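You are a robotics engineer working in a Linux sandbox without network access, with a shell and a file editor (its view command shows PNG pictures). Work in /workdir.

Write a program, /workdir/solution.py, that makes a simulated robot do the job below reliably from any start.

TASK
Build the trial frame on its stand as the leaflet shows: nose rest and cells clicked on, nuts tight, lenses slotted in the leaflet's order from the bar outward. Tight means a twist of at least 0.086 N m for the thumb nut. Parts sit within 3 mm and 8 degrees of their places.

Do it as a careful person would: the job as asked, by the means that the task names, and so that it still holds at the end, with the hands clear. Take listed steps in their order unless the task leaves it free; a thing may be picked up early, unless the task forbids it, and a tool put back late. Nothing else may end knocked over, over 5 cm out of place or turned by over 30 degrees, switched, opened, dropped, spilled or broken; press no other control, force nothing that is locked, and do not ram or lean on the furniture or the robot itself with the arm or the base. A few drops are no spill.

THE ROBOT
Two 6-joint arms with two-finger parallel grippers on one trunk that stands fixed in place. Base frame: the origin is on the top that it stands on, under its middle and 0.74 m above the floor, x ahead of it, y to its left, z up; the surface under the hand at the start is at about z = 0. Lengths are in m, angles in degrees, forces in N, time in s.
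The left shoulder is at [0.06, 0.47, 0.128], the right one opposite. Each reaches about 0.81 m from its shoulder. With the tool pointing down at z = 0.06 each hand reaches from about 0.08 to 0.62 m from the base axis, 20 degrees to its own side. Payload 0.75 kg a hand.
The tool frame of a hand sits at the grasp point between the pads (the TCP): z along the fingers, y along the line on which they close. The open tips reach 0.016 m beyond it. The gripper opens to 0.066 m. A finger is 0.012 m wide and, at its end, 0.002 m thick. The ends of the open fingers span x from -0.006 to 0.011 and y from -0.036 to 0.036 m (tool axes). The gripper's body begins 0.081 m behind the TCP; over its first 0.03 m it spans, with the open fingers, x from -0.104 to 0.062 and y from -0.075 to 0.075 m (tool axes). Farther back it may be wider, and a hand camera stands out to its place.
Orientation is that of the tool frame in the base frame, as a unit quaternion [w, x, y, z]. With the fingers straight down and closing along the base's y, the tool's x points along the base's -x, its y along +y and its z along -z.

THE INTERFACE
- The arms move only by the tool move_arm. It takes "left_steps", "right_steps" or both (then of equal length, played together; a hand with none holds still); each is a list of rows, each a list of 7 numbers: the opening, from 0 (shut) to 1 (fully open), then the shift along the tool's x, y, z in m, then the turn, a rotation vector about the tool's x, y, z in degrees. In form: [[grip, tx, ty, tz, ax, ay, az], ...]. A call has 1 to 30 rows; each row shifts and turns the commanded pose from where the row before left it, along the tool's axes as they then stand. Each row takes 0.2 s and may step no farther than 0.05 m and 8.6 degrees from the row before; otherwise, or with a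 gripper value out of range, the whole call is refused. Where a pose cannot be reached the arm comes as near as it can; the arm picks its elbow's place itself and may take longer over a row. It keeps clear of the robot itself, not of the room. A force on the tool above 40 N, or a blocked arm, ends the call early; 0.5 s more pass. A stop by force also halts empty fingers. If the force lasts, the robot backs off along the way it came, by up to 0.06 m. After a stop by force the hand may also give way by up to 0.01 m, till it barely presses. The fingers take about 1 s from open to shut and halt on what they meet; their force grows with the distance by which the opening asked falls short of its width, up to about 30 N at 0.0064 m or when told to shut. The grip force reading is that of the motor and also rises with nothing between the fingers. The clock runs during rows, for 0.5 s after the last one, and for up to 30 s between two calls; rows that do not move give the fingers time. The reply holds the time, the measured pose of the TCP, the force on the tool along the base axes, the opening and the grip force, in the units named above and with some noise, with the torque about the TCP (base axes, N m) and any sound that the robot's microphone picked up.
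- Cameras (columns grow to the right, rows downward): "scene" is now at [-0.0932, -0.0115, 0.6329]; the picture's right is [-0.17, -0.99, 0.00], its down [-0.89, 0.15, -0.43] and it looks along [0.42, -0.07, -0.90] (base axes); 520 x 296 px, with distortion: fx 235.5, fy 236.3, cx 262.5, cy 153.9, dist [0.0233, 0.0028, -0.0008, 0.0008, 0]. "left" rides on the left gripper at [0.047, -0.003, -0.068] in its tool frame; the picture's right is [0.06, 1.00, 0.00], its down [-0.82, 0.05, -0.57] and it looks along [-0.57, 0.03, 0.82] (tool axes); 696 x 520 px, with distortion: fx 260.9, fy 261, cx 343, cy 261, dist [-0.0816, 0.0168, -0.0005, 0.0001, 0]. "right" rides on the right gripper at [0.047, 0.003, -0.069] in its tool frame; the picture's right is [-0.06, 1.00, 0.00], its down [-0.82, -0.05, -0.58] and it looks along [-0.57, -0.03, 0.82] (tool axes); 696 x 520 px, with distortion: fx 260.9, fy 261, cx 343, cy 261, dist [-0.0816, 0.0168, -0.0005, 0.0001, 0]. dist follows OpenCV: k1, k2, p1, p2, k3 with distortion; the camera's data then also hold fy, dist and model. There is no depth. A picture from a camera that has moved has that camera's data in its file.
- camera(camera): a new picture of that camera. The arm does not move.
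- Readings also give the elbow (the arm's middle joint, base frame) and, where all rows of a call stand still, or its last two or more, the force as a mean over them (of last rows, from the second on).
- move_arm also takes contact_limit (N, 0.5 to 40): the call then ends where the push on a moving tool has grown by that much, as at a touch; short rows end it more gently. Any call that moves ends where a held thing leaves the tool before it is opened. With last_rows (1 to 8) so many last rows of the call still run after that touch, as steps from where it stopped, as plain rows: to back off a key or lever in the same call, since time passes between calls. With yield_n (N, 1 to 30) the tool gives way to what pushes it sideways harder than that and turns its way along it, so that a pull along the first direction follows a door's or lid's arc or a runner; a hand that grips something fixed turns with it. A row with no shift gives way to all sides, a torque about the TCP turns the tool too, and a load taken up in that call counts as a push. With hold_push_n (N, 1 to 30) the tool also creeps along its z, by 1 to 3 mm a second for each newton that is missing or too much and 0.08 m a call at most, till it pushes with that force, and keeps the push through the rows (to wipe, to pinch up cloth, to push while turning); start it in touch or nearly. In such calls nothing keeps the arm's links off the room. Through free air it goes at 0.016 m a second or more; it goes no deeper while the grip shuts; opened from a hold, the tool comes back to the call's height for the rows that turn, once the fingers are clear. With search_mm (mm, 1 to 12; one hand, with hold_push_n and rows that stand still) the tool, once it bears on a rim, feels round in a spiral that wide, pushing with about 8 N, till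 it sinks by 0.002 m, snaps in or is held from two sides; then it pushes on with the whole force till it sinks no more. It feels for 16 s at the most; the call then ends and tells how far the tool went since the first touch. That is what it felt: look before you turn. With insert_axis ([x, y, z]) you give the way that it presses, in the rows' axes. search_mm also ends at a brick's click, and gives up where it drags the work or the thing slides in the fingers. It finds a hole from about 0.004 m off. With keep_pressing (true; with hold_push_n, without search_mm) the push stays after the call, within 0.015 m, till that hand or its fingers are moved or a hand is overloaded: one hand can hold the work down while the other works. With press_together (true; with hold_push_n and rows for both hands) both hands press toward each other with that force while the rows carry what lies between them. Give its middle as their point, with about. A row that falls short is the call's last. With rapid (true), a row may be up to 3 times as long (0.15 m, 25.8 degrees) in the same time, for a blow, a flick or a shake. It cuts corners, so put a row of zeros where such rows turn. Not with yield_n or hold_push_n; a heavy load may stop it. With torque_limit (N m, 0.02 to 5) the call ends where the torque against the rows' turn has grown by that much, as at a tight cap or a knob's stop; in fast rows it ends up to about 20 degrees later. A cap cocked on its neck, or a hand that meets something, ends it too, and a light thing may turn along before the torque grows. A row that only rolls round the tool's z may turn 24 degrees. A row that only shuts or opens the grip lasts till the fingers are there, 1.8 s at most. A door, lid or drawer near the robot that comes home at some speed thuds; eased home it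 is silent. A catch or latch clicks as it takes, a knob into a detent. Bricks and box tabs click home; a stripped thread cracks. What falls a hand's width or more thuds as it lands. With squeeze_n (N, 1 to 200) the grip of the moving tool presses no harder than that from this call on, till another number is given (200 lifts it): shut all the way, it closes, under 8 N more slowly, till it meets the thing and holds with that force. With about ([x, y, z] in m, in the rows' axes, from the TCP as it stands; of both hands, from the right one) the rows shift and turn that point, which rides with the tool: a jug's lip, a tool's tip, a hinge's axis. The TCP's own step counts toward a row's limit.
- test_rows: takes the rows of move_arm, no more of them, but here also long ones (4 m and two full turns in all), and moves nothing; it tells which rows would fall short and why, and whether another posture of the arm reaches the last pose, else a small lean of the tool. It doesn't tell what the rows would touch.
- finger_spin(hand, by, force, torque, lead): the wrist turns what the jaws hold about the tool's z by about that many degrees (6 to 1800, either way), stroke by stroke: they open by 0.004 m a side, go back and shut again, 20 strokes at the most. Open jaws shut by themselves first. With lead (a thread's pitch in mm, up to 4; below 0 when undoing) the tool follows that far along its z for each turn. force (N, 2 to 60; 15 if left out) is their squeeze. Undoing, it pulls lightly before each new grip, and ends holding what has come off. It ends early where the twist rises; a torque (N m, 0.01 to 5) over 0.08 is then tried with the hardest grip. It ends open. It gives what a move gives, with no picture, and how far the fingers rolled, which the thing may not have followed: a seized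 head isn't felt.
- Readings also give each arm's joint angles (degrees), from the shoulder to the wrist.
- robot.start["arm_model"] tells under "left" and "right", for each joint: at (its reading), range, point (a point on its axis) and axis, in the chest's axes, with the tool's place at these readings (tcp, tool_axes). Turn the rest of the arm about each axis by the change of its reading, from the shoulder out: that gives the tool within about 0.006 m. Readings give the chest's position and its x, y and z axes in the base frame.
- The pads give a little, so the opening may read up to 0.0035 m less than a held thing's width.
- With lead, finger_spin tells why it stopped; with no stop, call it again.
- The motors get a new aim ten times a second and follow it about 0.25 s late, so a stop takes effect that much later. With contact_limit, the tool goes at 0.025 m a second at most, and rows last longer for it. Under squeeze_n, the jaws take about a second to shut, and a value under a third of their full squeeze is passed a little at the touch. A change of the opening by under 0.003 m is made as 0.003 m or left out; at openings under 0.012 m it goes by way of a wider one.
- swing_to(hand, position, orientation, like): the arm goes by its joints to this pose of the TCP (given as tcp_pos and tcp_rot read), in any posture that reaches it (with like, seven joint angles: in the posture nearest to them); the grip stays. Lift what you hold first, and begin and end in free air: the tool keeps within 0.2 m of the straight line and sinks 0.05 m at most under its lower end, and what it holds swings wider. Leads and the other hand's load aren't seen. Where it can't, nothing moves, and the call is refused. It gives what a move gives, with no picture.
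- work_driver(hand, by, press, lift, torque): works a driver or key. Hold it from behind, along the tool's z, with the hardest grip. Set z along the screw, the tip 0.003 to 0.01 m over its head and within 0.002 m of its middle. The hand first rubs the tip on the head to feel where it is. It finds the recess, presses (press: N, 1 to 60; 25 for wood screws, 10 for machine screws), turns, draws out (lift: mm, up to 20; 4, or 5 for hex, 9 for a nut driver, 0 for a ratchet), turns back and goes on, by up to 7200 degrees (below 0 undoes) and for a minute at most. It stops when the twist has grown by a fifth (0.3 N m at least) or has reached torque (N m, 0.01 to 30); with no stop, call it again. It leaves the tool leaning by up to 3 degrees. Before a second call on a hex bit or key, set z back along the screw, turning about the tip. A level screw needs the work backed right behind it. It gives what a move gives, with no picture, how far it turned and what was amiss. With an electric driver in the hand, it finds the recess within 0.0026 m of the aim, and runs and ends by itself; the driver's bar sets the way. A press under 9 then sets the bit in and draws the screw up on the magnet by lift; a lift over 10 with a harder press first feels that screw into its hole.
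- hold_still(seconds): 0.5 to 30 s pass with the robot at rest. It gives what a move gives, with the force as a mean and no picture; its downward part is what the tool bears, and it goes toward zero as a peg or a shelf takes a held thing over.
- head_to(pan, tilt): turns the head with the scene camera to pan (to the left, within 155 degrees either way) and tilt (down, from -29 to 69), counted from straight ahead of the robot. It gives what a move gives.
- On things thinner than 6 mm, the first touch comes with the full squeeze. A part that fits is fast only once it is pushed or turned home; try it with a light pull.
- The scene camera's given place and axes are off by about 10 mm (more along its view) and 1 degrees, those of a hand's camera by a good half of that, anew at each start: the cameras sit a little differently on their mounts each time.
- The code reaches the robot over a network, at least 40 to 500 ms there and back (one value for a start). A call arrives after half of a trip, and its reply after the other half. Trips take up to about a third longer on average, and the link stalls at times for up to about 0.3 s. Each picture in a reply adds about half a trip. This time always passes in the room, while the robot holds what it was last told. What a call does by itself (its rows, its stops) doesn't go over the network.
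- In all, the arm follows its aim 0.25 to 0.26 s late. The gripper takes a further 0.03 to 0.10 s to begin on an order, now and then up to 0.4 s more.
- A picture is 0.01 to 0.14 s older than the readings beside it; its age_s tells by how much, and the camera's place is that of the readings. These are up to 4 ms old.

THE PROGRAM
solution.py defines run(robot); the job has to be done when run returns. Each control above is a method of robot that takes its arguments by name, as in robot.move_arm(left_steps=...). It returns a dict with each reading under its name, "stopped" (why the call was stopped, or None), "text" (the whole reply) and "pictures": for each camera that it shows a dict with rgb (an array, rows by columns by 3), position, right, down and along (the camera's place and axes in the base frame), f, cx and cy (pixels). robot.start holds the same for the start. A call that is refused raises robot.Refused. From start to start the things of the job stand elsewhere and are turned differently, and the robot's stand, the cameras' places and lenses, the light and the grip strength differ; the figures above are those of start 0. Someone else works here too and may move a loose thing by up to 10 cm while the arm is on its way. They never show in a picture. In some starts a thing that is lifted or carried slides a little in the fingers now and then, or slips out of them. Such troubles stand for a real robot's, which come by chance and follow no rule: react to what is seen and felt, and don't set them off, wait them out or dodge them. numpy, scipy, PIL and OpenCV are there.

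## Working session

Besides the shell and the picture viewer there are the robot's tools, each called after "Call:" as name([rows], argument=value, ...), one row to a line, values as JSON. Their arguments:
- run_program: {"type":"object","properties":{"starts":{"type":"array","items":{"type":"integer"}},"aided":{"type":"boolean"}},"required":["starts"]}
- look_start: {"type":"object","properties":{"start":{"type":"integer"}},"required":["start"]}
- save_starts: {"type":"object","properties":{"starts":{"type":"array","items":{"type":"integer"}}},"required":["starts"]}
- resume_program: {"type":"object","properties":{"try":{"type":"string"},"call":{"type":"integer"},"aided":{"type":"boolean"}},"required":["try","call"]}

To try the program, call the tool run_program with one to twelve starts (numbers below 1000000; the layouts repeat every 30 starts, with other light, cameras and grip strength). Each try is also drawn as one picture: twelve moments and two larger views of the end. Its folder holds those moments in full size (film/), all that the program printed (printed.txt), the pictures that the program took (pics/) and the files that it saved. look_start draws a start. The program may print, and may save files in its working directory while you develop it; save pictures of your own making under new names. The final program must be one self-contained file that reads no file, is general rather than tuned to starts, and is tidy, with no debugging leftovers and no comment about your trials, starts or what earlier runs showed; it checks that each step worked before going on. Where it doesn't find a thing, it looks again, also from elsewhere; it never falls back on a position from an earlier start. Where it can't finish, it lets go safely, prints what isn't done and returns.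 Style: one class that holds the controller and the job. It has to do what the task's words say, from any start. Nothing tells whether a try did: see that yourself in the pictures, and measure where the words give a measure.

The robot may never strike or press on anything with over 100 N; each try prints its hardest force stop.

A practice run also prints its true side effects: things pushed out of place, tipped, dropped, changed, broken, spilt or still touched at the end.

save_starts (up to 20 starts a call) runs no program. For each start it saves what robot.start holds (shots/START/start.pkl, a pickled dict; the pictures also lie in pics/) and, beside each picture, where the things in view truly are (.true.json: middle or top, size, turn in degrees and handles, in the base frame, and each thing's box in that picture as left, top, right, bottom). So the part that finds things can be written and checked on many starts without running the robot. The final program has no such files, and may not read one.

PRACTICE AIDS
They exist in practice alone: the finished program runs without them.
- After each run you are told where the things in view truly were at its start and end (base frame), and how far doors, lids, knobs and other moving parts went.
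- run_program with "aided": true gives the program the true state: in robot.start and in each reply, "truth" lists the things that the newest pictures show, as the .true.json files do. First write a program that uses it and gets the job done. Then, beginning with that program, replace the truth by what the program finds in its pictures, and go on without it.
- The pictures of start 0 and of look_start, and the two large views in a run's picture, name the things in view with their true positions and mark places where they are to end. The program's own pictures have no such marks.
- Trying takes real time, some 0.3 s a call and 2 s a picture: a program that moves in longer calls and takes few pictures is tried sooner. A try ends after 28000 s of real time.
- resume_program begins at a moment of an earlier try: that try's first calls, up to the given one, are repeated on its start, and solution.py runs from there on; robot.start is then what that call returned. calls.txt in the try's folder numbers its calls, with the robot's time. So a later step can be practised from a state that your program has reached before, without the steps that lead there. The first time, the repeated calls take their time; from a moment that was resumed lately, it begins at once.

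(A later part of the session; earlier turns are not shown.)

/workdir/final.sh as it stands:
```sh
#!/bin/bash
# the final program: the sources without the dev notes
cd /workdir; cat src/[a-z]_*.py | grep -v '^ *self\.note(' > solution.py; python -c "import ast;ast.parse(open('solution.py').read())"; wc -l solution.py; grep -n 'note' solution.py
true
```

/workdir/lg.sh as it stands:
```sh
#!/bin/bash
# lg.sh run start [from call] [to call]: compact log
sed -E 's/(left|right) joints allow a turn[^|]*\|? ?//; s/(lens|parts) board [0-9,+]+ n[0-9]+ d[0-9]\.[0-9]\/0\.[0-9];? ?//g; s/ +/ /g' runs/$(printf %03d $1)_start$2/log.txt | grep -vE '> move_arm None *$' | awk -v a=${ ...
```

Call:
run_program(starts=[342,343,344,345,346,347,348,349,350,351,352,353], aided=true)

```text
start 342: the program ran to its end; ended at 1710 s after 1109 calls; force stops 0; side effects: none; picture: runs/043_start342/film.png
truly, at the start (base frame, m): trial frame stand middle [0.309, 0.013, 0.041], turned -10.0 degrees; bridge bar middle [0.384, -0.207, 0.032], turned -90.0 degrees; side arm middle [0.478, 0.326, 0.012], turned -91.0 degrees; side arm middle [0.32, 0.297, 0.033], turned -93.0 degrees; minus sphere lens middle [0.314, -0.205, 0.038], turned -90.0 degrees; plus sphere lens middle [0.254, -0.143, 0.038], turned -90.0 degrees; minus cylinder lens middle [0.254, -0.267, 0.038], turned -90.0 degrees; plus cylinder lens middle [0.314, -0.143, 0.038], turned -90.0 degrees; filter lens middle [0.254, -0.205, 0.038], turned -90.0 degrees; prism lens middle [0.314, -0.267, 0.038], turned -90.0 degrees; nose rest middle [0.397, 0.253, 0.016], turned -104.0 degrees; lens cell middle [0.383, 0.197, 0.042], turned -93.0 degrees; thumb nut middle [0.221, 0.253, 0.014],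 turned -152.0 degrees; lens cell middle [0.294, 0.183, 0.028], turned -20.0 degrees; thumb nut middle [0.356, 0.141, 0.007], turned 1.0 degrees; frame parts board middle [0.319, 0.255, 0.035], turned -93.0 degrees
truly, at the end (base frame, m): trial frame stand middle [0.312, 0.021, 0.041], turned -10.0 degrees; bridge bar middle [0.306, -0.008, 0.076], turned -10.0 degrees; side arm middle [0.387, 0.042, 0.067], turned -11.0 degrees; side arm middle [0.248, 0.067, 0.067], turned -10.0 degrees; minus sphere lens middle [0.27, -0.015, 0.051], turned -10.0 degrees; plus sphere lens middle [0.337, -0.027, 0.051], turned -10.0 degrees; minus cylinder lens middle [0.269, -0.022, 0.051], turned -10.0 degrees; plus cylinder lens middle [0.333, -0.033, 0.051], turned -10.0 degrees; filter lens middle [0.268, -0.028, 0.051], turned -10.0 degrees; prism lens middle [0.334, -0.04, 0.051], turned -10.0 degrees; nose rest middle [0.307, -0.002, 0.062], turned -10.0 degrees; lens cell middle [0.272, -0.014, 0.048], turned -10.0 degrees; thumb nut middle [0.237, 0.005, 0.086], turned -161.0 degrees; lens cell middle [0.336, -0.025, 0.048], turned -10.0 degrees; thumb nut middle [0.375, -0.02, 0.086], turned 80.0 degrees; orange t-shirt middle [0.302, 0.487, 0.028], its own corners (two of the hem, then the upper outer ends) [[0.239, 0.505, 0.002], [0.267, 0.418, 0.002], [0.298, 0.391, 0.001], [0.258, 0.569, 0.001]], the middle of its top edge [0.401, 0.466, 0.002], 20% lying open

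start 343: the program ran to its end; ended at 2006 s after 1173 calls; force stops 0; side effects: none; picture: runs/043_start343/film.png
truly, at the start (base frame, m): trial frame stand middle [0.298, 0.031, 0.041], turned 171.0 degrees; bridge bar middle [0.377, -0.204, 0.032], turned -87.0 degrees; side arm middle [0.331, 0.337, 0.033], turned -93.0 degrees; side arm middle [0.329, 0.299, 0.033], turned -93.0 degrees; minus sphere lens middle [0.307, -0.205, 0.038], turned -87.0 degrees; plus sphere lens middle [0.244, -0.146, 0.038], turned -87.0 degrees; minus cylinder lens middle [0.25, -0.27, 0.038], turned -87.0 degrees; plus cylinder lens middle [0.304, -0.143, 0.038], turned -87.0 degrees; filter lens middle [0.247, -0.208, 0.038], turned -87.0 degrees; prism lens middle [0.309, -0.267, 0.038], turned -87.0 degrees; nose rest middle [0.219, 0.252, 0.013], turned 177.0 degrees; lens cell middle [0.413, 0.255, 0.028], turned 171.0 degrees; thumb nut middle [0.204, 0.297, 0.006], turned -158.0 degrees; lens cell middle [0.326, 0.202, 0.042], turned -93.0 degrees; thumb nut middle [0.387, 0.166, 0.014], turned -90.0 degrees; frame parts board middle [0.328, 0.257, 0.035], turned -93.0 degrees
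truly, at the end (base frame, m): trial frame stand middle [0.298, 0.026, 0.041], turned 170.0 degrees; bridge bar middle [0.304, 0.055, 0.076], turned 170.0 degrees; side arm middle [0.224, 0.005, 0.067], turned 170.0 degrees; side arm middle [0.361, -0.019, 0.067], turned 170.0 degrees; minus sphere lens middle [0.336, 0.063, 0.051], turned 170.0 degrees; plus sphere lens middle [0.272, 0.074, 0.051], turned 169.0 degrees; minus cylinder lens middle [0.339, 0.07, 0.051], turned 170.0 degrees; plus cylinder lens middle [0.277, 0.08, 0.051], turned 169.0 degrees; filter lens middle [0.339, 0.076, 0.051], turned 170.0 degrees; prism lens middle [0.276, 0.087, 0.051], turned 169.0 degrees; nose rest middle [0.303, 0.05, 0.062], turned 169.0 degrees; lens cell middle [0.274, 0.072, 0.048], turned 169.0 degrees; thumb nut middle [0.235, 0.067, 0.086], turned -90.0 degrees; lens cell middle [0.337, 0.061, 0.048], turned 170.0 degrees; thumb nut middle [0.373, 0.044, 0.086], turned 84.0 degrees; orange t-shirt middle [0.302, 0.487, 0.028], its own corners (two of the hem, then the upper outer ends) [[0.239, 0.505, 0.002], [0.267, 0.418, 0.002], [0.298, 0.391, 0.001], [0.258, 0.569, 0.001]], the middle of its top edge [0.401, 0.466, 0.002], 20% lying open

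start 344: the program ran to its end; ended at 1676 s after 1166 calls; force stops 0; side effects: none; picture: runs/043_start344/film.png
truly, at the start (base frame, m): trial frame stand middle [0.307, 0.017, 0.041], turned -86.0 degrees; bridge bar middle [0.41, -0.221, 0.032], turned -89.0 degrees; side arm middle [0.321, 0.333, 0.033], turned -90.0 degrees; side arm middle [0.321, 0.295, 0.033], turned -90.0 degrees; minus sphere lens middle [0.34, -0.22, 0.038], turned -89.0 degrees; plus sphere lens middle [0.279, -0.159, 0.038], turned -89.0 degrees; minus cylinder lens middle [0.281, -0.283, 0.038], turned -89.0 degrees; plus cylinder lens middle [0.339, -0.158, 0.038], turned -89.0 degrees; filter lens middle [0.28, -0.221, 0.038], turned -89.0 degrees; prism lens middle [0.341, -0.282, 0.038], turned -89.0 degrees; nose rest middle [0.247, 0.204, 0.016], turned 131.0 degrees; lens cell middle [0.382, 0.25, 0.028], turned 107.0 degrees; thumb nut middle [0.319, 0.267, 0.014], turned -91.0 degrees; lens cell middle [0.338, 0.151, 0.018], turned -64.0 degrees; thumb nut middle [0.266, 0.141, 0.007], turned -2.0 degrees; trial lens board middle [0.348, -0.222, 0.012], turned -89.0 degrees
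truly, at the end (base frame, m): trial frame stand middle [0.307, 0.017, 0.041], turned -86.0 degrees; bridge bar middle [0.278, 0.015, 0.076], turned -86.0 degrees; side arm middle [0.336, 0.089, 0.067], turned -86.0 degrees; side arm middle [0.346, -0.051, 0.067], turned -86.0 degrees; minus sphere lens middle [0.263, 0.047, 0.051], turned -86.0 degrees; plus sphere lens middle [0.267, -0.02, 0.051], turned -87.0 degrees; minus cylinder lens middle [0.256, 0.046, 0.051], turned -85.0 degrees; plus cylinder lens middle [0.26, -0.017, 0.051], turned -87.0 degrees; filter lens middle [0.25, 0.046, 0.051], turned -85.0 degrees; prism lens middle [0.254, -0.017, 0.051], turned -86.0 degrees; nose rest middle [0.284, 0.015, 0.062], turned -87.0 degrees; lens cell middle [0.264, 0.046, 0.048], turned -86.0 degrees; thumb nut middle [0.273, 0.085, 0.086], turned 52.0 degrees; lens cell middle [0.269, -0.017, 0.048], turned -87.0 degrees; thumb nut middle [0.283, -0.055, 0.086], turned 77.0 degrees; orange t-shirt middle [0.302, 0.487, 0.028], its own corners (two of the hem, then the upper outer ends) [[0.239, 0.505, 0.002], [0.267, 0.418, 0.002], [0.298, 0.391, 0.001], [0.258, 0.569, 0.001]], the middle of its top edge [0.401, 0.466, 0.002], 20% lying open

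start 345: the program ran to its end; ended at 1752 s after 1084 calls; force stops 0; side effects: none; picture: runs/043_start345/film.png
truly, at the start (base frame, m): trial frame stand middle [0.294, 0.003, 0.041], turned 3.0 degrees; bridge bar middle [0.387, -0.204, 0.032], turned -90.0 degrees; side arm middle [0.316, 0.333, 0.033], turned -92.0 degrees; side arm middle [0.314, 0.295, 0.033], turned -92.0 degrees; minus sphere lens middle [0.317, -0.202, 0.038], turned -90.0 degrees; plus sphere lens middle [0.257, -0.139, 0.038], turned -90.0 degrees; minus cylinder lens middle [0.256, -0.263, 0.038], turned -90.0 degrees; plus cylinder lens middle [0.317, -0.14, 0.038], turned -90.0 degrees; filter lens middle [0.257, -0.201, 0.038], turned -90.0 degrees; prism lens middle [0.316, -0.264, 0.038], turned -90.0 degrees; nose rest middle [0.255, 0.16, 0.014], turned -159.0 degrees; lens cell middle [0.392, 0.249, 0.028], turned 92.0 degrees; thumb nut middle [0.326, 0.226, 0.014], turned -138.0 degrees; lens cell middle [0.387, 0.137, 0.018], turned 45.0 degrees; thumb nut middle [0.279, 0.252, 0.014], turned -92.0 degrees; frame parts board middle [0.314, 0.253, 0.035], turned -92.0 degrees
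truly, at the end (base frame, m): trial frame stand middle [0.294, 0.003, 0.041], turned 3.0 degrees; bridge bar middle [0.296, -0.026, 0.076], turned 3.0 degrees; side arm middle [0.222, 0.033, 0.067], turned 3.0 degrees; side arm middle [0.362, 0.042, 0.067], turned 4.0 degrees; minus sphere lens middle [0.266, -0.041, 0.051], turned 5.0 degrees; plus sphere lens middle [0.33, -0.036, 0.051], turned 4.0 degrees; minus cylinder lens middle [0.267, -0.047, 0.051], turned 5.0 degrees; plus cylinder lens middle [0.328, -0.044, 0.051], turned 4.0 degrees; filter lens middle [0.264, -0.054, 0.051], turned 5.0 degrees; prism lens middle [0.328, -0.05, 0.051], turned 4.0 degrees; nose rest middle [0.295, -0.02, 0.062], turned 4.0 degrees; lens cell middle [0.265, -0.04, 0.048], turned 5.0 degrees; thumb nut middle [0.366, -0.022, 0.086], turned -50.0 degrees; lens cell middle [0.328, -0.036, 0.048], turned 4.0 degrees; thumb nut middle [0.226, -0.03, 0.086], turned -6.0 degrees; orange t-shirt middle [0.302, 0.487, 0.028], its own corners (two of the hem, then the upper outer ends) [[0.239, 0.505, 0.002], [0.267, 0.418, 0.002], [0.298, 0.391, 0.001], [0.258, 0.569, 0.001]], the middle of its top edge [0.401, 0.466, 0.002], 20% lying open

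start 346: the program ran to its end; ended at 1587 s after 1091 calls; force stops 0; side effects: none; picture: runs/043_start346/film.png
truly, at the start (base frame, m): trial frame stand middle [0.291, 0.031, 0.041], turned 91.0 degrees; bridge bar middle [0.401, -0.195, 0.032], turned -85.0 degrees; side arm middle [0.338, 0.341, 0.033], turned -92.0 degrees; side arm middle [0.337, 0.303, 0.033], turned -92.0 degrees; minus sphere lens middle [0.331, -0.199, 0.038], turned -85.0 degrees; plus sphere lens middle [0.266, -0.142, 0.038], turned -85.0 degrees; minus cylinder lens middle [0.276, -0.265, 0.038], turned -85.0 degrees; plus cylinder lens middle [0.325, -0.137, 0.038], turned -85.0 degrees; filter lens middle [0.271, -0.204, 0.038], turned -85.0 degrees; prism lens middle [0.336, -0.26, 0.038], turned -85.0 degrees; nose rest middle [0.267, 0.197, 0.04], turned -92.0 degrees; lens cell middle [0.401, 0.203, 0.042], turned -92.0 degrees; thumb nut middle [0.298, 0.27, 0.014], turned -52.0 degrees; lens cell middle [0.335, 0.206, 0.042], turned -92.0 degrees; thumb nut middle [0.37, 0.27, 0.014], turned 1.0 degrees; trial lens board middle [0.339, -0.2, 0.012], turned -85.0 degrees
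truly, at the end (base frame, m): trial frame stand middle [0.291, 0.031, 0.041], turned 91.0 degrees; bridge bar middle [0.32, 0.031, 0.076], turned 91.0 degrees; side arm middle [0.258, -0.04, 0.067], turned 91.0 degrees; side arm middle [0.255, 0.1, 0.067], turned 91.0 degrees; minus sphere lens middle [0.334, -0.002, 0.051], turned 92.0 degrees; plus sphere lens middle [0.333, 0.062, 0.051], turned 91.0 degrees; minus cylinder lens middle [0.341, 0.001, 0.051], turned 92.0 degrees; plus cylinder lens middle [0.339, 0.062, 0.051], turned 91.0 degrees; filter lens middle [0.347, 0.001, 0.051], turned 92.0 degrees; prism lens middle [0.347, 0.062, 0.051], turned 91.0 degrees; nose rest middle [0.315, 0.031, 0.062], turned 91.0 degrees; lens cell middle [0.331, 0.063, 0.048], turned 91.0 degrees; thumb nut middle [0.319, 0.101, 0.086], turned -130.0 degrees; lens cell middle [0.333, 0.0, 0.048], turned 92.0 degrees; thumb nut middle [0.322, -0.039, 0.086], turned 171.0 degrees; orange t-shirt middle [0.302, 0.487, 0.028], its own corners (two of the hem, then the upper outer ends) [[0.239, 0.505, 0.002], [0.267, 0.418, 0.002], [0.298, 0.391, 0.001], [0.258, 0.569, 0.001]], the middle of its top edge [0.401, 0.466, 0.002], 20% lying open

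start 347: the program ran to its end; ended at 1500 s after 1023 calls; force stops 0; side effects: none; picture: runs/043_start347/film.png
truly, at the start (base frame, m): trial frame stand middle [0.238, 0.028, 0.041], turned -105.0 degrees; bridge bar middle [0.39, -0.213, 0.032], turned -85.0 degrees; side arm middle [0.321, 0.333, 0.033], turned -90.0 degrees; side arm middle [0.321, 0.295, 0.033], turned -90.0 degrees; minus sphere lens middle [0.32, -0.217, 0.038], turned -85.0 degrees; plus sphere lens middle [0.255, -0.16, 0.038], turned -85.0 degrees; minus cylinder lens middle [0.266, -0.284, 0.038], turned -85.0 degrees; plus cylinder lens middle [0.315, -0.155, 0.038], turned -85.0 degrees; filter lens middle [0.261, -0.222, 0.038], turned -85.0 degrees; prism lens middle [0.326, -0.279, 0.038], turned -85.0 degrees; nose rest middle [0.298, 0.176, 0.016], turned -153.0 degrees; lens cell middle [0.355, 0.231, 0.028], turned -95.0 degrees; thumb nut middle [0.247, 0.251, 0.014], turned -90.0 degrees; lens cell middle [0.394, 0.122, 0.02], turned -33.0 degrees; thumb nut middle [0.417, 0.278, 0.014], turned -27.0 degrees; frame parts board middle [0.322, 0.253, 0.035], turned -90.0 degrees
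truly, at the end (base frame, m): trial frame stand middle [0.239, 0.028, 0.041], turned -105.0 degrees; bridge bar middle [0.21, 0.036, 0.076], turned -105.0 degrees; side arm middle [0.254, -0.048, 0.067], turned -105.0 degrees; side arm middle [0.29, 0.088, 0.067], turned -105.0 degrees; minus sphere lens middle [0.207, 0.072, 0.051], turned -105.0 degrees; plus sphere lens middle [0.19, 0.01, 0.051], turned -105.0 degrees; minus cylinder lens middle [0.199, 0.073, 0.051], turned -105.0 degrees; plus cylinder lens middle [0.183, 0.011, 0.051], turned -105.0 degrees; filter lens middle [0.193, 0.074, 0.051], turned -105.0 degrees; prism lens middle [0.176, 0.013, 0.051], turned -105.0 degrees; nose rest middle [0.216, 0.035, 0.062], turned -105.0 degrees; lens cell middle [0.207, 0.07, 0.048], turned -105.0 degrees; thumb nut middle [0.228, 0.104, 0.086], turned -114.0 degrees; lens cell middle [0.191, 0.008, 0.048], turned -105.0 degrees; thumb nut middle [0.192, -0.032, 0.086], turned -105.0 degrees; orange t-shirt middle [0.302, 0.487, 0.028], its own corners (two of the hem, then the upper outer ends) [[0.239, 0.505, 0.002], [0.268, 0.418, 0.002], [0.298, 0.391, 0.001], [0.258, 0.569, 0.001]], the middle of its top edge [0.402, 0.466, 0.002], 20% lying open

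start 348: the program ran to its end; ended at 1673 s after 1029 calls; force stops 0; side effects: none; picture: runs/043_start348/film.png
truly, at the start (base frame, m): trial frame stand middle [0.298, 0.069, 0.041], turned -92.0 degrees; bridge bar middle [0.38, -0.195, 0.032], turned -98.0 degrees; side arm middle [0.323, 0.39, 0.033], turned -94.0 degrees; side arm middle [0.321, 0.352, 0.033], turned -94.0 degrees; minus sphere lens middle [0.311, -0.184, 0.038], turned -98.0 degrees; plus sphere lens middle [0.259, -0.114, 0.038], turned -98.0 degrees; minus cylinder lens middle [0.243, -0.237, 0.038], turned -98.0 degrees; plus cylinder lens middle [0.319, -0.122, 0.038], turned -98.0 degrees; filter lens middle [0.251, -0.176, 0.038], turned -98.0 degrees; prism lens middle [0.303, -0.245, 0.038], turned -98.0 degrees; nose rest middle [0.232, 0.208, 0.012], turned -173.0 degrees; lens cell middle [0.407, 0.296, 0.02], turned -164.0 degrees; thumb nut middle [0.227, 0.285, 0.014], turned -103.0 degrees; lens cell middle [0.307, 0.224, 0.028], turned 54.0 degrees; thumb nut middle [0.285, 0.31, 0.014], turned -94.0 degrees; frame parts board middle [0.32, 0.31, 0.035], turned -94.0 degrees
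truly, at the end (base frame, m): trial frame stand middle [0.298, 0.069, 0.041], turned -92.0 degrees; bridge bar middle [0.269, 0.07, 0.076], turned -92.0 degrees; side arm middle [0.336, 0.138, 0.067], turned -92.0 degrees; side arm middle [0.33, -0.002, 0.067], turned -92.0 degrees; minus sphere lens middle [0.257, 0.101, 0.051], turned -91.0 degrees; plus sphere lens middle [0.255, 0.037, 0.051], turned -92.0 degrees; minus cylinder lens middle [0.25, 0.104, 0.051], turned -91.0 degrees; plus cylinder lens middle [0.248, 0.038, 0.051], turned -92.0 degrees; filter lens middle [0.244, 0.103, 0.051], turned -91.0 degrees; prism lens middle [0.241, 0.038, 0.051], turned -92.0 degrees; nose rest middle [0.275, 0.07, 0.062], turned -92.0 degrees; lens cell middle [0.256, 0.039, 0.048], turned -92.0 degrees; thumb nut middle [0.266, 0.0, 0.086], turned 118.0 degrees; lens cell middle [0.258, 0.102, 0.048], turned -91.0 degrees; thumb nut middle [0.271, 0.14, 0.086], turned 55.0 degrees; orange t-shirt middle [0.302, 0.537, 0.028], its own corners (two of the hem, then the upper outer ends) [[0.239, 0.555, 0.002], [0.267, 0.468, 0.002], [0.298, 0.441, 0.001], [0.258, 0.619, 0.001]], the middle of its top edge [0.401, 0.516, 0.002], 20% lying open

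start 349: the program ran to its end; ended at 1694 s after 1108 calls; force stops 0; side effects: none; picture: runs/043_start349/film.png
truly, at the start (base frame, m): trial frame stand middle [0.335, 0.025, 0.041], turned 5.0 degrees; bridge bar middle [0.392, -0.22, 0.032], turned -91.0 degrees; side arm middle [0.322, 0.338, 0.034], turned -95.0 degrees; side arm middle [0.306, 0.301, 0.033], turned -91.0 degrees; minus sphere lens middle [0.322, -0.216, 0.038], turned -91.0 degrees; plus sphere lens middle [0.263, -0.153, 0.038], turned -91.0 degrees; minus cylinder lens middle [0.26, -0.277, 0.038], turned -91.0 degrees; plus cylinder lens middle [0.323, -0.154, 0.038], turned -91.0 degrees; filter lens middle [0.262, -0.215, 0.038], turned -91.0 degrees; prism lens middle [0.32, -0.278, 0.038], turned -91.0 degrees; nose rest middle [0.313, 0.261, 0.016], turned 93.0 degrees; lens cell middle [0.396, 0.204, 0.028], turned 76.0 degrees; thumb nut middle [0.248, 0.149, 0.007], turned -1.0 degrees; lens cell middle [0.305, 0.204, 0.042], turned -91.0 degrees; thumb nut middle [0.308, 0.137, 0.006], turned -179.0 degrees; trial lens board middle [0.33, -0.218, 0.012], turned -91.0 degrees
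truly, at the end (base frame, m): trial frame stand middle [0.335, 0.028, 0.041], turned 5.0 degrees; bridge bar middle [0.338, -0.002, 0.076], turned 5.0 degrees; side arm middle [0.402, 0.067, 0.067], turned 5.0 degrees; side arm middle [0.262, 0.056, 0.067], turned 5.0 degrees; minus sphere lens middle [0.309, -0.017, 0.051], turned 5.0 degrees; plus sphere lens middle [0.372, -0.012, 0.051], turned 5.0 degrees; minus cylinder lens middle [0.309, -0.024, 0.051], turned 5.0 degrees; plus cylinder lens middle [0.37, -0.019, 0.051], turned 5.0 degrees; filter lens middle [0.31, -0.031, 0.051], turned 5.0 degrees; prism lens middle [0.373, -0.025, 0.051], turned 5.0 degrees; nose rest middle [0.337, 0.004, 0.062], turned 6.0 degrees; lens cell middle [0.371, -0.01, 0.048], turned 5.0 degrees; thumb nut middle [0.408, 0.004, 0.086], turned 53.0 degrees; lens cell middle [0.307, -0.016, 0.048], turned 5.0 degrees; thumb nut middle [0.268, -0.008, 0.086], turned 127.0 degrees; orange t-shirt middle [0.302, 0.487, 0.028], its own corners (two of the hem, then the upper outer ends) [[0.239, 0.505, 0.002], [0.268, 0.418, 0.002], [0.298, 0.391, 0.001], [0.258, 0.569, 0.001]], the middle of its top edge [0.402, 0.466, 0.002], 20% lying open

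start 350: the program ran to its end; ended at 1798 s after 1054 calls; force stops 0; side effects: none; picture: runs/043_start350/film.png
truly, at the start (base frame, m): trial frame stand middle [0.337, 0.006, 0.041], turned -92.0 degrees; bridge bar middle [0.379, -0.238, 0.032], turned -99.0 degrees; side arm middle [0.321, 0.333, 0.033], turned -90.0 degrees; side arm middle [0.23, 0.268, 0.01], turned 91.0 degrees; minus sphere lens middle [0.311, -0.225, 0.038], turned -99.0 degrees; plus sphere lens middle [0.261, -0.155, 0.038], turned -99.0 degrees; minus cylinder lens middle [0.242, -0.277, 0.038], turned -99.0 degrees; plus cylinder lens middle [0.32, -0.164, 0.038], turned -99.0 degrees; filter lens middle [0.251, -0.216, 0.038], turned -99.0 degrees; prism lens middle [0.301, -0.286, 0.038], turned -99.0 degrees; nose rest middle [0.305, 0.132, 0.008], turned 15.0 degrees; lens cell middle [0.37, 0.203, 0.028], turned 149.0 degrees; thumb nut middle [0.253, 0.143, 0.007], turned 8.0 degrees; lens cell middle [0.411, 0.284, 0.02], turned -152.0 degrees; thumb nut middle [0.224, 0.302, 0.014], turned 153.0 degrees; trial lens board middle [0.318, -0.228, 0.012], turned -99.0 degrees
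truly, at the end (base frame, m): trial frame stand middle [0.337, 0.006, 0.041], turned -92.0 degrees; bridge bar middle [0.307, 0.007, 0.076], turned -92.0 degrees; side arm middle [0.374, 0.075, 0.067], turned -92.0 degrees; side arm middle [0.368, -0.065, 0.067], turned -92.0 degrees; minus sphere lens middle [0.295, 0.037, 0.051], turned -92.0 degrees; plus sphere lens middle [0.293, -0.026, 0.051], turned -92.0 degrees; minus cylinder lens middle [0.289, 0.041, 0.051], turned -92.0 degrees; plus cylinder lens middle [0.286, -0.026, 0.051], turned -92.0 degrees; filter lens middle [0.282, 0.041, 0.051], turned -93.0 degrees; prism lens middle [0.28, -0.022, 0.051], turned -92.0 degrees; nose rest middle [0.313, 0.006, 0.062], turned -92.0 degrees; lens cell middle [0.297, 0.039, 0.048], turned -92.0 degrees; thumb nut middle [0.305, -0.063, 0.086], turned -19.0 degrees; lens cell middle [0.295, -0.025, 0.048], turned -92.0 degrees; thumb nut middle [0.31, 0.077, 0.086], turned -109.0 degrees; orange t-shirt middle [0.302, 0.487, 0.028], its own corners (two of the hem, then the upper outer ends) [[0.239, 0.505, 0.002], [0.268, 0.418, 0.002], [0.298, 0.391, 0.001], [0.258, 0.569, 0.001]], the middle of its top edge [0.402, 0.466, 0.002], 20% lying open

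start 351: the program ran to its end; ended at 1430 s after 1040 calls; force stops 0; side effects: none; picture: runs/043_start351/film.png
truly, at the start (base frame, m): trial frame stand middle [0.286, -0.041, 0.041], turned -94.0 degrees; bridge bar middle [0.408, -0.256, 0.032], turned -91.0 degrees; side arm middle [0.172, 0.286, 0.01], turned 0.0 degrees; side arm middle [0.306, 0.234, 0.033], turned -89.0 degrees; minus sphere lens middle [0.338, -0.252, 0.038], turned -91.0 degrees; plus sphere lens middle [0.279, -0.189, 0.038], turned -91.0 degrees; minus cylinder lens middle [0.276, -0.313, 0.038], turned -91.0 degrees; plus cylinder lens middle [0.339, -0.19, 0.038], turned -91.0 degrees; filter lens middle [0.278, -0.251, 0.038], turned -91.0 degrees; prism lens middle [0.336, -0.314, 0.038], turned -91.0 degrees; nose rest middle [0.323, 0.199, 0.016], turned 35.0 degrees; lens cell middle [0.376, 0.139, 0.042], turned -89.0 degrees; thumb nut middle [0.245, 0.151, 0.014], turned -155.0 degrees; lens cell middle [0.31, 0.137, 0.042], turned -89.0 degrees; thumb nut middle [0.273, 0.19, 0.014], turned -89.0 degrees; frame parts board middle [0.308, 0.192, 0.035], turned -89.0 degrees
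truly, at the end (base frame, m): trial frame stand middle [0.286, -0.041, 0.041], turned -94.0 degrees; bridge bar middle [0.256, -0.039, 0.076], turned -94.0 degrees; side arm middle [0.316, -0.113, 0.067], turned -94.0 degrees; side arm middle [0.324, 0.027, 0.067], turned -94.0 degrees; minus sphere lens middle [0.245, -0.008, 0.051], turned -92.0 degrees; plus sphere lens middle [0.241, -0.069, 0.051], turned -93.0 degrees; minus cylinder lens middle [0.239, -0.005, 0.051], turned -92.0 degrees; plus cylinder lens middle [0.234, -0.071, 0.051], turned -93.0 degrees; filter lens middle [0.232, -0.004, 0.051], turned -92.0 degrees; prism lens middle [0.227, -0.071, 0.051], turned -93.0 degrees; nose rest middle [0.262, -0.039, 0.062], turned -94.0 degrees; lens cell middle [0.243, -0.07, 0.048], turned -93.0 degrees; thumb nut middle [0.252, -0.109, 0.086], turned -97.0 degrees; lens cell middle [0.247, -0.007, 0.048], turned -92.0 degrees; thumb nut middle [0.261, 0.031, 0.086], turned 48.0 degrees; orange t-shirt middle [0.302, 0.437, 0.028], its own corners (two of the hem, then the upper outer ends) [[0.239, 0.455, 0.002], [0.267, 0.368, 0.002], [0.298, 0.341, 0.001], [0.258, 0.519, 0.001]], the middle of its top edge [0.401, 0.416, 0.002], 20% lying open

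start 352: the program ran to its end; ended at 1820 s after 1031 calls; force stops 0; side effects: none; picture: runs/043_start352/film.png
truly, at the start (base frame, m): trial frame stand middle [0.309, 0.008, 0.041], turned -90.0 degrees; bridge bar middle [0.384, -0.234, 0.032], turned -95.0 degrees; side arm middle [0.298, 0.335, 0.033], turned -90.0 degrees; side arm middle [0.298, 0.297, 0.033], turned -90.0 degrees; minus sphere lens middle [0.314, -0.226, 0.038], turned -95.0 degrees; plus sphere lens middle [0.26, -0.159, 0.038], turned -95.0 degrees; minus cylinder lens middle [0.249, -0.282, 0.038], turned -95.0 degrees; plus cylinder lens middle [0.319, -0.164, 0.038], turned -95.0 degrees; filter lens middle [0.254, -0.22, 0.038], turned -95.0 degrees; prism lens middle [0.309, -0.287, 0.038], turned -95.0 degrees; nose rest middle [0.234, 0.188, 0.04], turned -90.0 degrees; lens cell middle [0.391, 0.251, 0.028], turned 91.0 degrees; thumb nut middle [0.3, 0.218, 0.014], turned 91.0 degrees; lens cell middle [0.317, 0.167, 0.02], turned -115.0 degrees; thumb nut middle [0.265, 0.253, 0.014], turned -90.0 degrees; trial lens board middle [0.322, -0.228, 0.012], turned -95.0 degrees
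truly, at the end (base frame, m): trial frame stand middle [0.309, 0.008, 0.041], turned -90.0 degrees; bridge bar middle [0.28, 0.008, 0.076], turned -90.0 degrees; side arm middle [0.343, -0.063, 0.067], turned -91.0 degrees; side arm middle [0.344, 0.078, 0.067], turned -91.0 degrees; minus sphere lens middle [0.267, 0.041, 0.051], turned -91.0 degrees; plus sphere lens middle [0.267, -0.023, 0.051], turned -91.0 degrees; minus cylinder lens middle [0.26, 0.041, 0.051], turned -91.0 degrees; plus cylinder lens middle [0.26, -0.023, 0.051], turned -91.0 degrees; filter lens middle [0.253, 0.042, 0.051], turned -91.0 degrees; prism lens middle [0.253, -0.025, 0.051], turned -90.0 degrees; nose rest middle [0.285, 0.008, 0.062], turned -91.0 degrees; lens cell middle [0.268, 0.04, 0.048], turned -91.0 degrees; thumb nut middle [0.279, -0.062, 0.086], turned 72.0 degrees; lens cell middle [0.268, -0.024, 0.048], turned -91.0 degrees; thumb nut middle [0.28, 0.078, 0.086], turned -44.0 degrees; orange t-shirt middle [0.302, 0.487, 0.028], its own corners (two of the hem, then the upper outer ends) [[0.239, 0.505, 0.002], [0.268, 0.418, 0.002], [0.298, 0.391, 0.001], [0.258, 0.569, 0.001]], the middle of its top edge [0.402, 0.466, 0.002], 20% lying open

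start 353: the program ran to its end; ended at 1634 s after 1052 calls; force stops 0; side effects: none; picture: runs/043_start353/film.png
truly, at the start (base frame, m): trial frame stand middle [0.272, -0.006, 0.041], turned 4.0 degrees; bridge bar middle [0.384, -0.207, 0.032], turned -90.0 degrees; side arm middle [0.321, 0.333, 0.033], turned -90.0 degrees; side arm middle [0.321, 0.295, 0.033], turned -90.0 degrees; minus sphere lens middle [0.314, -0.205, 0.038], turned -90.0 degrees; plus sphere lens middle [0.254, -0.143, 0.038], turned -90.0 degrees; minus cylinder lens middle [0.254, -0.267, 0.038], turned -90.0 degrees; plus cylinder lens middle [0.314, -0.143, 0.038], turned -90.0 degrees; filter lens middle [0.254, -0.205, 0.038], turned -90.0 degrees; prism lens middle [0.314, -0.267, 0.038], turned -90.0 degrees; nose rest middle [0.338, 0.254, 0.016], turned -180.0 degrees; lens cell middle [0.39, 0.158, 0.02], turned -99.0 degrees; thumb nut middle [0.232, 0.261, 0.014], turned -31.0 degrees; lens cell middle [0.3, 0.125, 0.017], turned -60.0 degrees; thumb nut middle [0.253, 0.131, 0.006], turned -139.0 degrees; trial lens board middle [0.322, -0.207, 0.012], turned -90.0 degrees
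truly, at the end (base frame, m): trial frame stand middle [0.273, -0.005, 0.041], turned 5.0 degrees; bridge bar middle [0.276, -0.035, 0.076], turned 5.0 degrees; side arm middle [0.201, 0.023, 0.067], turned 5.0 degrees; side arm middle [0.34, 0.035, 0.067], turned 5.0 degrees; minus sphere lens middle [0.247, -0.05, 0.051], turned 6.0 degrees; plus sphere lens middle [0.311, -0.044, 0.051], turned 5.0 degrees; minus cylinder lens middle [0.245, -0.057, 0.051], turned 6.0 degrees; plus cylinder lens middle [0.309, -0.052, 0.051], turned 5.0 degrees; filter lens middle [0.246, -0.063, 0.051], turned 6.0 degrees; prism lens middle [0.308, -0.058, 0.051], turned 5.0 degrees; nose rest middle [0.276, -0.029, 0.062], turned 4.0 degrees; lens cell middle [0.246, -0.049, 0.048], turned 6.0 degrees; thumb nut middle [0.206, -0.041, 0.086], turned 101.0 degrees; lens cell middle [0.309, -0.043, 0.048], turned 5.0 degrees; thumb nut middle [0.346, -0.028, 0.086], turned -127.0 degrees; orange t-shirt middle [0.302, 0.487, 0.028], its own corners (two of the hem, then the upper outer ends) [[0.239, 0.505, 0.002], [0.268, 0.418, 0.002], [0.298, 0.391, 0.001], [0.258, 0.569, 0.001]], the middle of its top edge [0.402, 0.466, 0.002], 20% lying open
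```

```bash
cd /workdir; for s in $(seq 342 353); do echo "== $s $(cat runs/043_start$s/printed.txt | head -2)"; grep -E "SETBACK|Traceback|thud|RAISE_TAB|SET_ASIDE|RESEAT|FIND |MAKE_WAY|SWING" runs/043_start$s/log.txt | sed -E 's/ +/ /g' | cut -c1-130; done; cat my/u2.py
```

```text
== 342 
== 343 
 528 c317 SETBACK the bar is not as it was
== 344 
== 345 
== 346 
 91 c50 SETBACK the bar does not go in
 120 c78 SETBACK the bar does not go in
 134 c93 SETBACK the bar does not go in
 1105 c756 > move_arm stopped in row 16 (right hand): the held thing left the tool; the commanded pose is now the measured one hea
 1105 c756 SETBACK the right arm was stopped: stopped in row 16 (right hand): the held thing left the tool; the commanded pose is 
 1105 c756 FIND red lens
== 347 
 391 c243 SETBACK the right cell does not go in
== 348 
 524 c305 SETBACK the bar is not as it was
== 349 
 465 c303 SETBACK the right side arm has moved
 487 c320 SETBACK the bar is not as it was
 1186 c752 SETBACK the right nut is not between the fingers
== 350 
== 351 
== 352 
== 353 
# the last three pictures of several unlogged tries
import sys,glob,re,cv2,numpy as np
run=int(sys.argv[1]); rows=[]
for s in sys.argv[2:]:
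    F=sorted((int(re.search(r'(\d+)_\w+\.png',f)[1]),f) for f in glob.glob(f'/workdir/runs/{run:03d}_start{s}/pics/*.png'))[-3:]
    for k,f in F:
        im=cv2.imread(f); h,w=im.shape[:2]; im=cv2.resize(im[int(h*.03):int(h*.5),int(w*.31):int(w*.67)],(260,255),interpolation=cv2.INTER_CUBIC)
        cv2.putText(im,s,(2,14),0,0.5,(255,0,255),2); rows.append(im)
while len(rows)%6: rows.append(rows[0]*0)
cv2.imwrite('/workdir/my/a.png',np.vstack([np.hstack(rows[i:i+6]) for i in range(0,len(rows),6)]))
```

```bash
cd /workdir; for s in $(seq 342 353); do echo "== $s rounds $(grep -c CHECK_FRAME runs/043_start$s/log.txt) snaps $(grep -c snap runs/043_start$s/log.txt)"; grep " final " runs/043_start$s/log.txt | tail -6 | awk '{printf "%s:%s ", $4, $NF}'; echo; grep twists runs/043_start$s/log.txt | sed -E 's/ +/ /g; s/ \[.*//' | awk '{printf "  n=%s ...", $4; for(i=NF-9;i<=NF;i++) printf " %s",$i; print ""}'; done
```

```text
== 342 rounds 1 snaps 3
red:-7.41 black:3.62 yellow:-6.61 blue:-5.37 green:-5.88 white:-0.21 
  n=28 ... 11 6 3 -3 -4 2 6 12 15 14
  n=28 ... 1 2 5 5 6 11 8 13 9 16
== 343 rounds 1 snaps 3
red:3.71 black:7.43 yellow:-1.24 blue:-3.28 green:3.61 white:2.56 
  n=29 ... 2 4 3 6 6 9 12 12 10 15
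  n=23 ... 3 -6 5 3 7 11 8 12 13 16
== 344 rounds 1 snaps 3
red:-4.35 black:5.73 yellow:-1.51 blue:-3.32 green:-0.84 white:-3.54 
  n=44 ... -2 1 2 3 1 0 1 0 0 1
  n=9 ... 9 5 8 8 3 8 9 7 13 15
  n=29 ... 12 6 3 1 4 6 8 14 12 15
== 345 rounds 1 snaps 3
red:4.56 black:6.82 yellow:2.14 blue:-3.91 green:-7.49 white:-2.40 
  n=31 ... 0 4 1 5 11 10 12 9 12 12
  n=31 ... 3 2 4 3 7 5 9 11 13 15
== 346 rounds 1 snaps 3
red:-7.19 black:-6.73 yellow:4.58 blue:-3.73 green:4.16 white:-4.60 
  n=26 ... 1 -1 5 7 5 3 11 11 10 17
  n=23 ... -1 -5 5 6 7 10 6 14 13 14
== 347 rounds 1 snaps 3
red:-7.31 black:-5.47 yellow:-2.15 blue:-3.87 green:-1.52 white:-3.46 
  n=31 ... -2 1 3 4 10 9 13 9 8 16
  n=28 ... 0 6 8 6 6 7 8 10 11 15
== 348 rounds 1 snaps 3
red:4.92 black:6.03 yellow:-6.66 blue:2.14 green:-1.47 white:4.80 
  n=23 ... 2 5 -2 7 4 5 6 12 13 15
  n=28 ... 9 6 -3 -3 1 6 8 13 14 15
== 349 rounds 1 snaps 3
red:4.97 black:6.46 yellow:4.31 blue:-5.50 green:4.62 white:5.42 
  n=27 ... 8 10 10 3 -2 -3 4 12 13 12
  n=37 ... 8 5 2 4 5 8 10 10 12 17
== 350 rounds 1 snaps 3
red:6.78 black:4.51 yellow:-4.69 blue:3.43 green:-3.55 white:-7.36 
  n=29 ... 9 0 -2 -5 1 10 10 12 12 17
  n=29 ... 7 6 -3 -6 2 9 10 13 12 15
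== 351 rounds 1 snaps 3
red:5.01 black:-1.85 yellow:-3.61 blue:3.68 green:-6.74 white:5.13 
  n=36 ... 8 4 -0 -1 -3 5 10 13 11 15
  n=29 ... 11 5 5 6 6 6 7 11 10 17
== 352 rounds 1 snaps 3
red:-6.33 black:-5.01 yellow:-2.51 blue:-3.67 green:-5.44 white:3.65 
  n=27 ... 4 7 10 3 5 4 11 7 16 11
  n=29 ... 11 3 1 -2 5 9 10 13 12 16
== 353 rounds 1 snaps 3
red:5.02 black:7.55 yellow:-6.35 blue:-2.78 green:-5.20 white:-7.04 
  n=36 ... 4 2 9 4 6 9 12 10 11 9
  n=27 ... 4 4 -2 7 6 6 7 11 11 14
```

```bash
cd /workdir; python my/u2.py 43 342 343 344 345 346 347 348 349 350 351 352 353; W=200 ./lg.sh 43 346 30 125 | grep -v "^aside" | head -90
```

```text
c31 aside [0.2]
c32 lower -0.23 -0.26 [0.5 1.1 2.7] [ 0.2 -0.1 0. ]
c34 opening 9.00
c36 #12 R bar 64,64 n344 d1.0/0.5
c36 PLAN bar 0.0s
c36 INSERT right bar [0. 0. 0. 0. 0. 0.] 23.80
c38 #13 R stand 79 n199 d1.9/0.1; !parts board 47 n63; bar 71 n342 d0.8/0.8
c40 #14 R stand 77,76 n203 d0.3/0.1; !parts board 50 n75; bar 71 n341 d0.1/0.1
c46 #15 R !parts board 55 n79; stand 73,73 n241 d0.4/0.0; bar 67,65 n341 d0.0/0.0
c46 aside [0.4 0.4]
c47 lower 8.70 8.66 [-1.5 -0.9 3. ] [0.5 0.1 0. ]
c48 lower 5.70 6.45 [-0.3 -1.5 6.1] [0.2 0.6 0. ]
c49 lower 2.70 4.85 [ 0.2 -2.1 11.7] [-0.3 0.8 0. ]
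c50 lower -0.30 4.95 [-0.3 -4.8 14.7] [-0.3 0.8 0. ]
c50 SETBACK the bar does not go in
c50 RECOVER
c51 PLAN bar 0.0s
c51 INSERT right bar [0. 0. 0. 0. 0. 0.] 23.80
c53 #16 R stand 79 n192 d0.4/0.0; !parts board 48 n68; bar 69,66 n344 d0.3/2.1
c55 #17 R !parts board 49 n82; stand 78,78 n202 d0.3/0.0; bar 65,62 n344 d0.1/0.0
c61 #18 R !parts board 51 n79; stand 75,75 n231 d0.2/0.0; bar 66,65 n344 d0.0/0.1
c61 aside [1.2 1.3]
c68 #19 R !parts board 52 n77; stand 72,72 n240 d0.3/0.1; bar 67,65 n344 d0.0/0.1
c68 aside [1.7 1.4]
c74 aside [0.3 0.6]
c75 lower 8.50 10.02 [ 0.8 -0.1 1.9] [0.6 0.2 0. ]
c76 lower 5.50 5.60 [-0.8 -3.9 2.8] [0. 0.4 0. ]
c77 lower 2.50 5.50 [-0.6 -3.6 5.1] [0. 0.4 0. ]
c78 lower -0.50 5.49 [-1.1 -5.3 12. ] [0. 0.5 0. ]
c78 SETBACK the bar does not go in
c78 RECOVER
c79 PLAN bar 0.0s
c79 INSERT right bar [0. 0. 0. 0. 0. 0.] 23.80
c81 #20 R !parts board 49 n78; stand 75 n198 d0.3/0.0; bar 71 n350 d0.9/2.1
c83 #21 R !parts board 53 n84; stand 74,74 n206 d0.4/0.1; bar 70,70 n348 d0.1/0.0
c89 #22 R !parts board 50 n95; stand 73,73 n230 d0.5/0.0; bar 68,68 n349 d0.1/0.1
c89 aside [0.7 0.7]
c90 lower 8.02 7.16 [2.8 1. 6.2] [0.8 0.4 0. ]
c91 lower 5.02 5.53 [-0.5 -2.1 5.4] [-0.1 0.5 0. ]
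c92 lower 2.02 4.32 [ 1.2 -0.3 13.4] [-0.1 0.8 0. ]
c93 lower -0.98 4.35 [ 1. -1.4 15.6] [-0.1 0.7 0. ]
c93 SETBACK the bar does not go in
c93 RECOVER
c94 PLAN bar 0.0s
c94 INSERT right bar [0. 0. 0. 0. 0. 0.] 23.80
c96 #23 R !parts board 49 n94; stand 79 n184 d0.4/0.1; bar 73 n353 d0.5/1.9
c98 #24 R stand 75 n193 d0.1/0.1; bar 72 n356 d0.0/0.0
c104 #25 R stand 72,73 n224 d0.1/0.0; bar 69,70 n355 d0.0/0.1
c104 aside [0.1 0.5]
c105 lower 8.64 7.60 [3.4 7.6 1.6] [ 0.3 -0.4 0. ]
c106 lower 5.64 7.50 [-0.4 1.5 1. ] [ 0.4 -0.5 0. ]
c107 lower 2.64 3.81 [2.8 5.9 2.4] [ 0.7 -0.7 0. ]
c108 lower -0.36 3.61 [1.9 4. 2.6] [ 0.6 -0.7 0. ]
c109 lower -3.36 1.75 [ 3.5 7.8 10.8] [ 0.2 -0.9 0. ]
c110 lower -6.36 1.78 [1.6 5.8 4.3] [ 0.1 -0.9 0. ]
c111 lower -9.36 1.73 [ 3.1 7.2 12.8] [-0.1 -0.9 0. ]
c115 #26 R stand 73,73 n279 d0.3/0.1; bar 72 n356 d0.7/0.1
c115 sits True [-0.1 0.1 0.4] 0.07 [0.5 0.4]
c115 PLAN nose rest 2.2s
c115 PICK left nose rest grasp[ 0. 0. -1.5]z[ 0. 0. -1.]y[0. 1. 0.] [0. 0. 0. 0. 0. 0.] 40.70
c115 PARK right
c118 #27 L stand 68,68 n481 d2.0/0.3; nose rest 58,57 n152 d1.1/0.8
c120 #28 L stand 70,70 n556 d1.0/0.1; nose rest 53,53 n208 d1.1/0.3
c125 aside [0.3]
```

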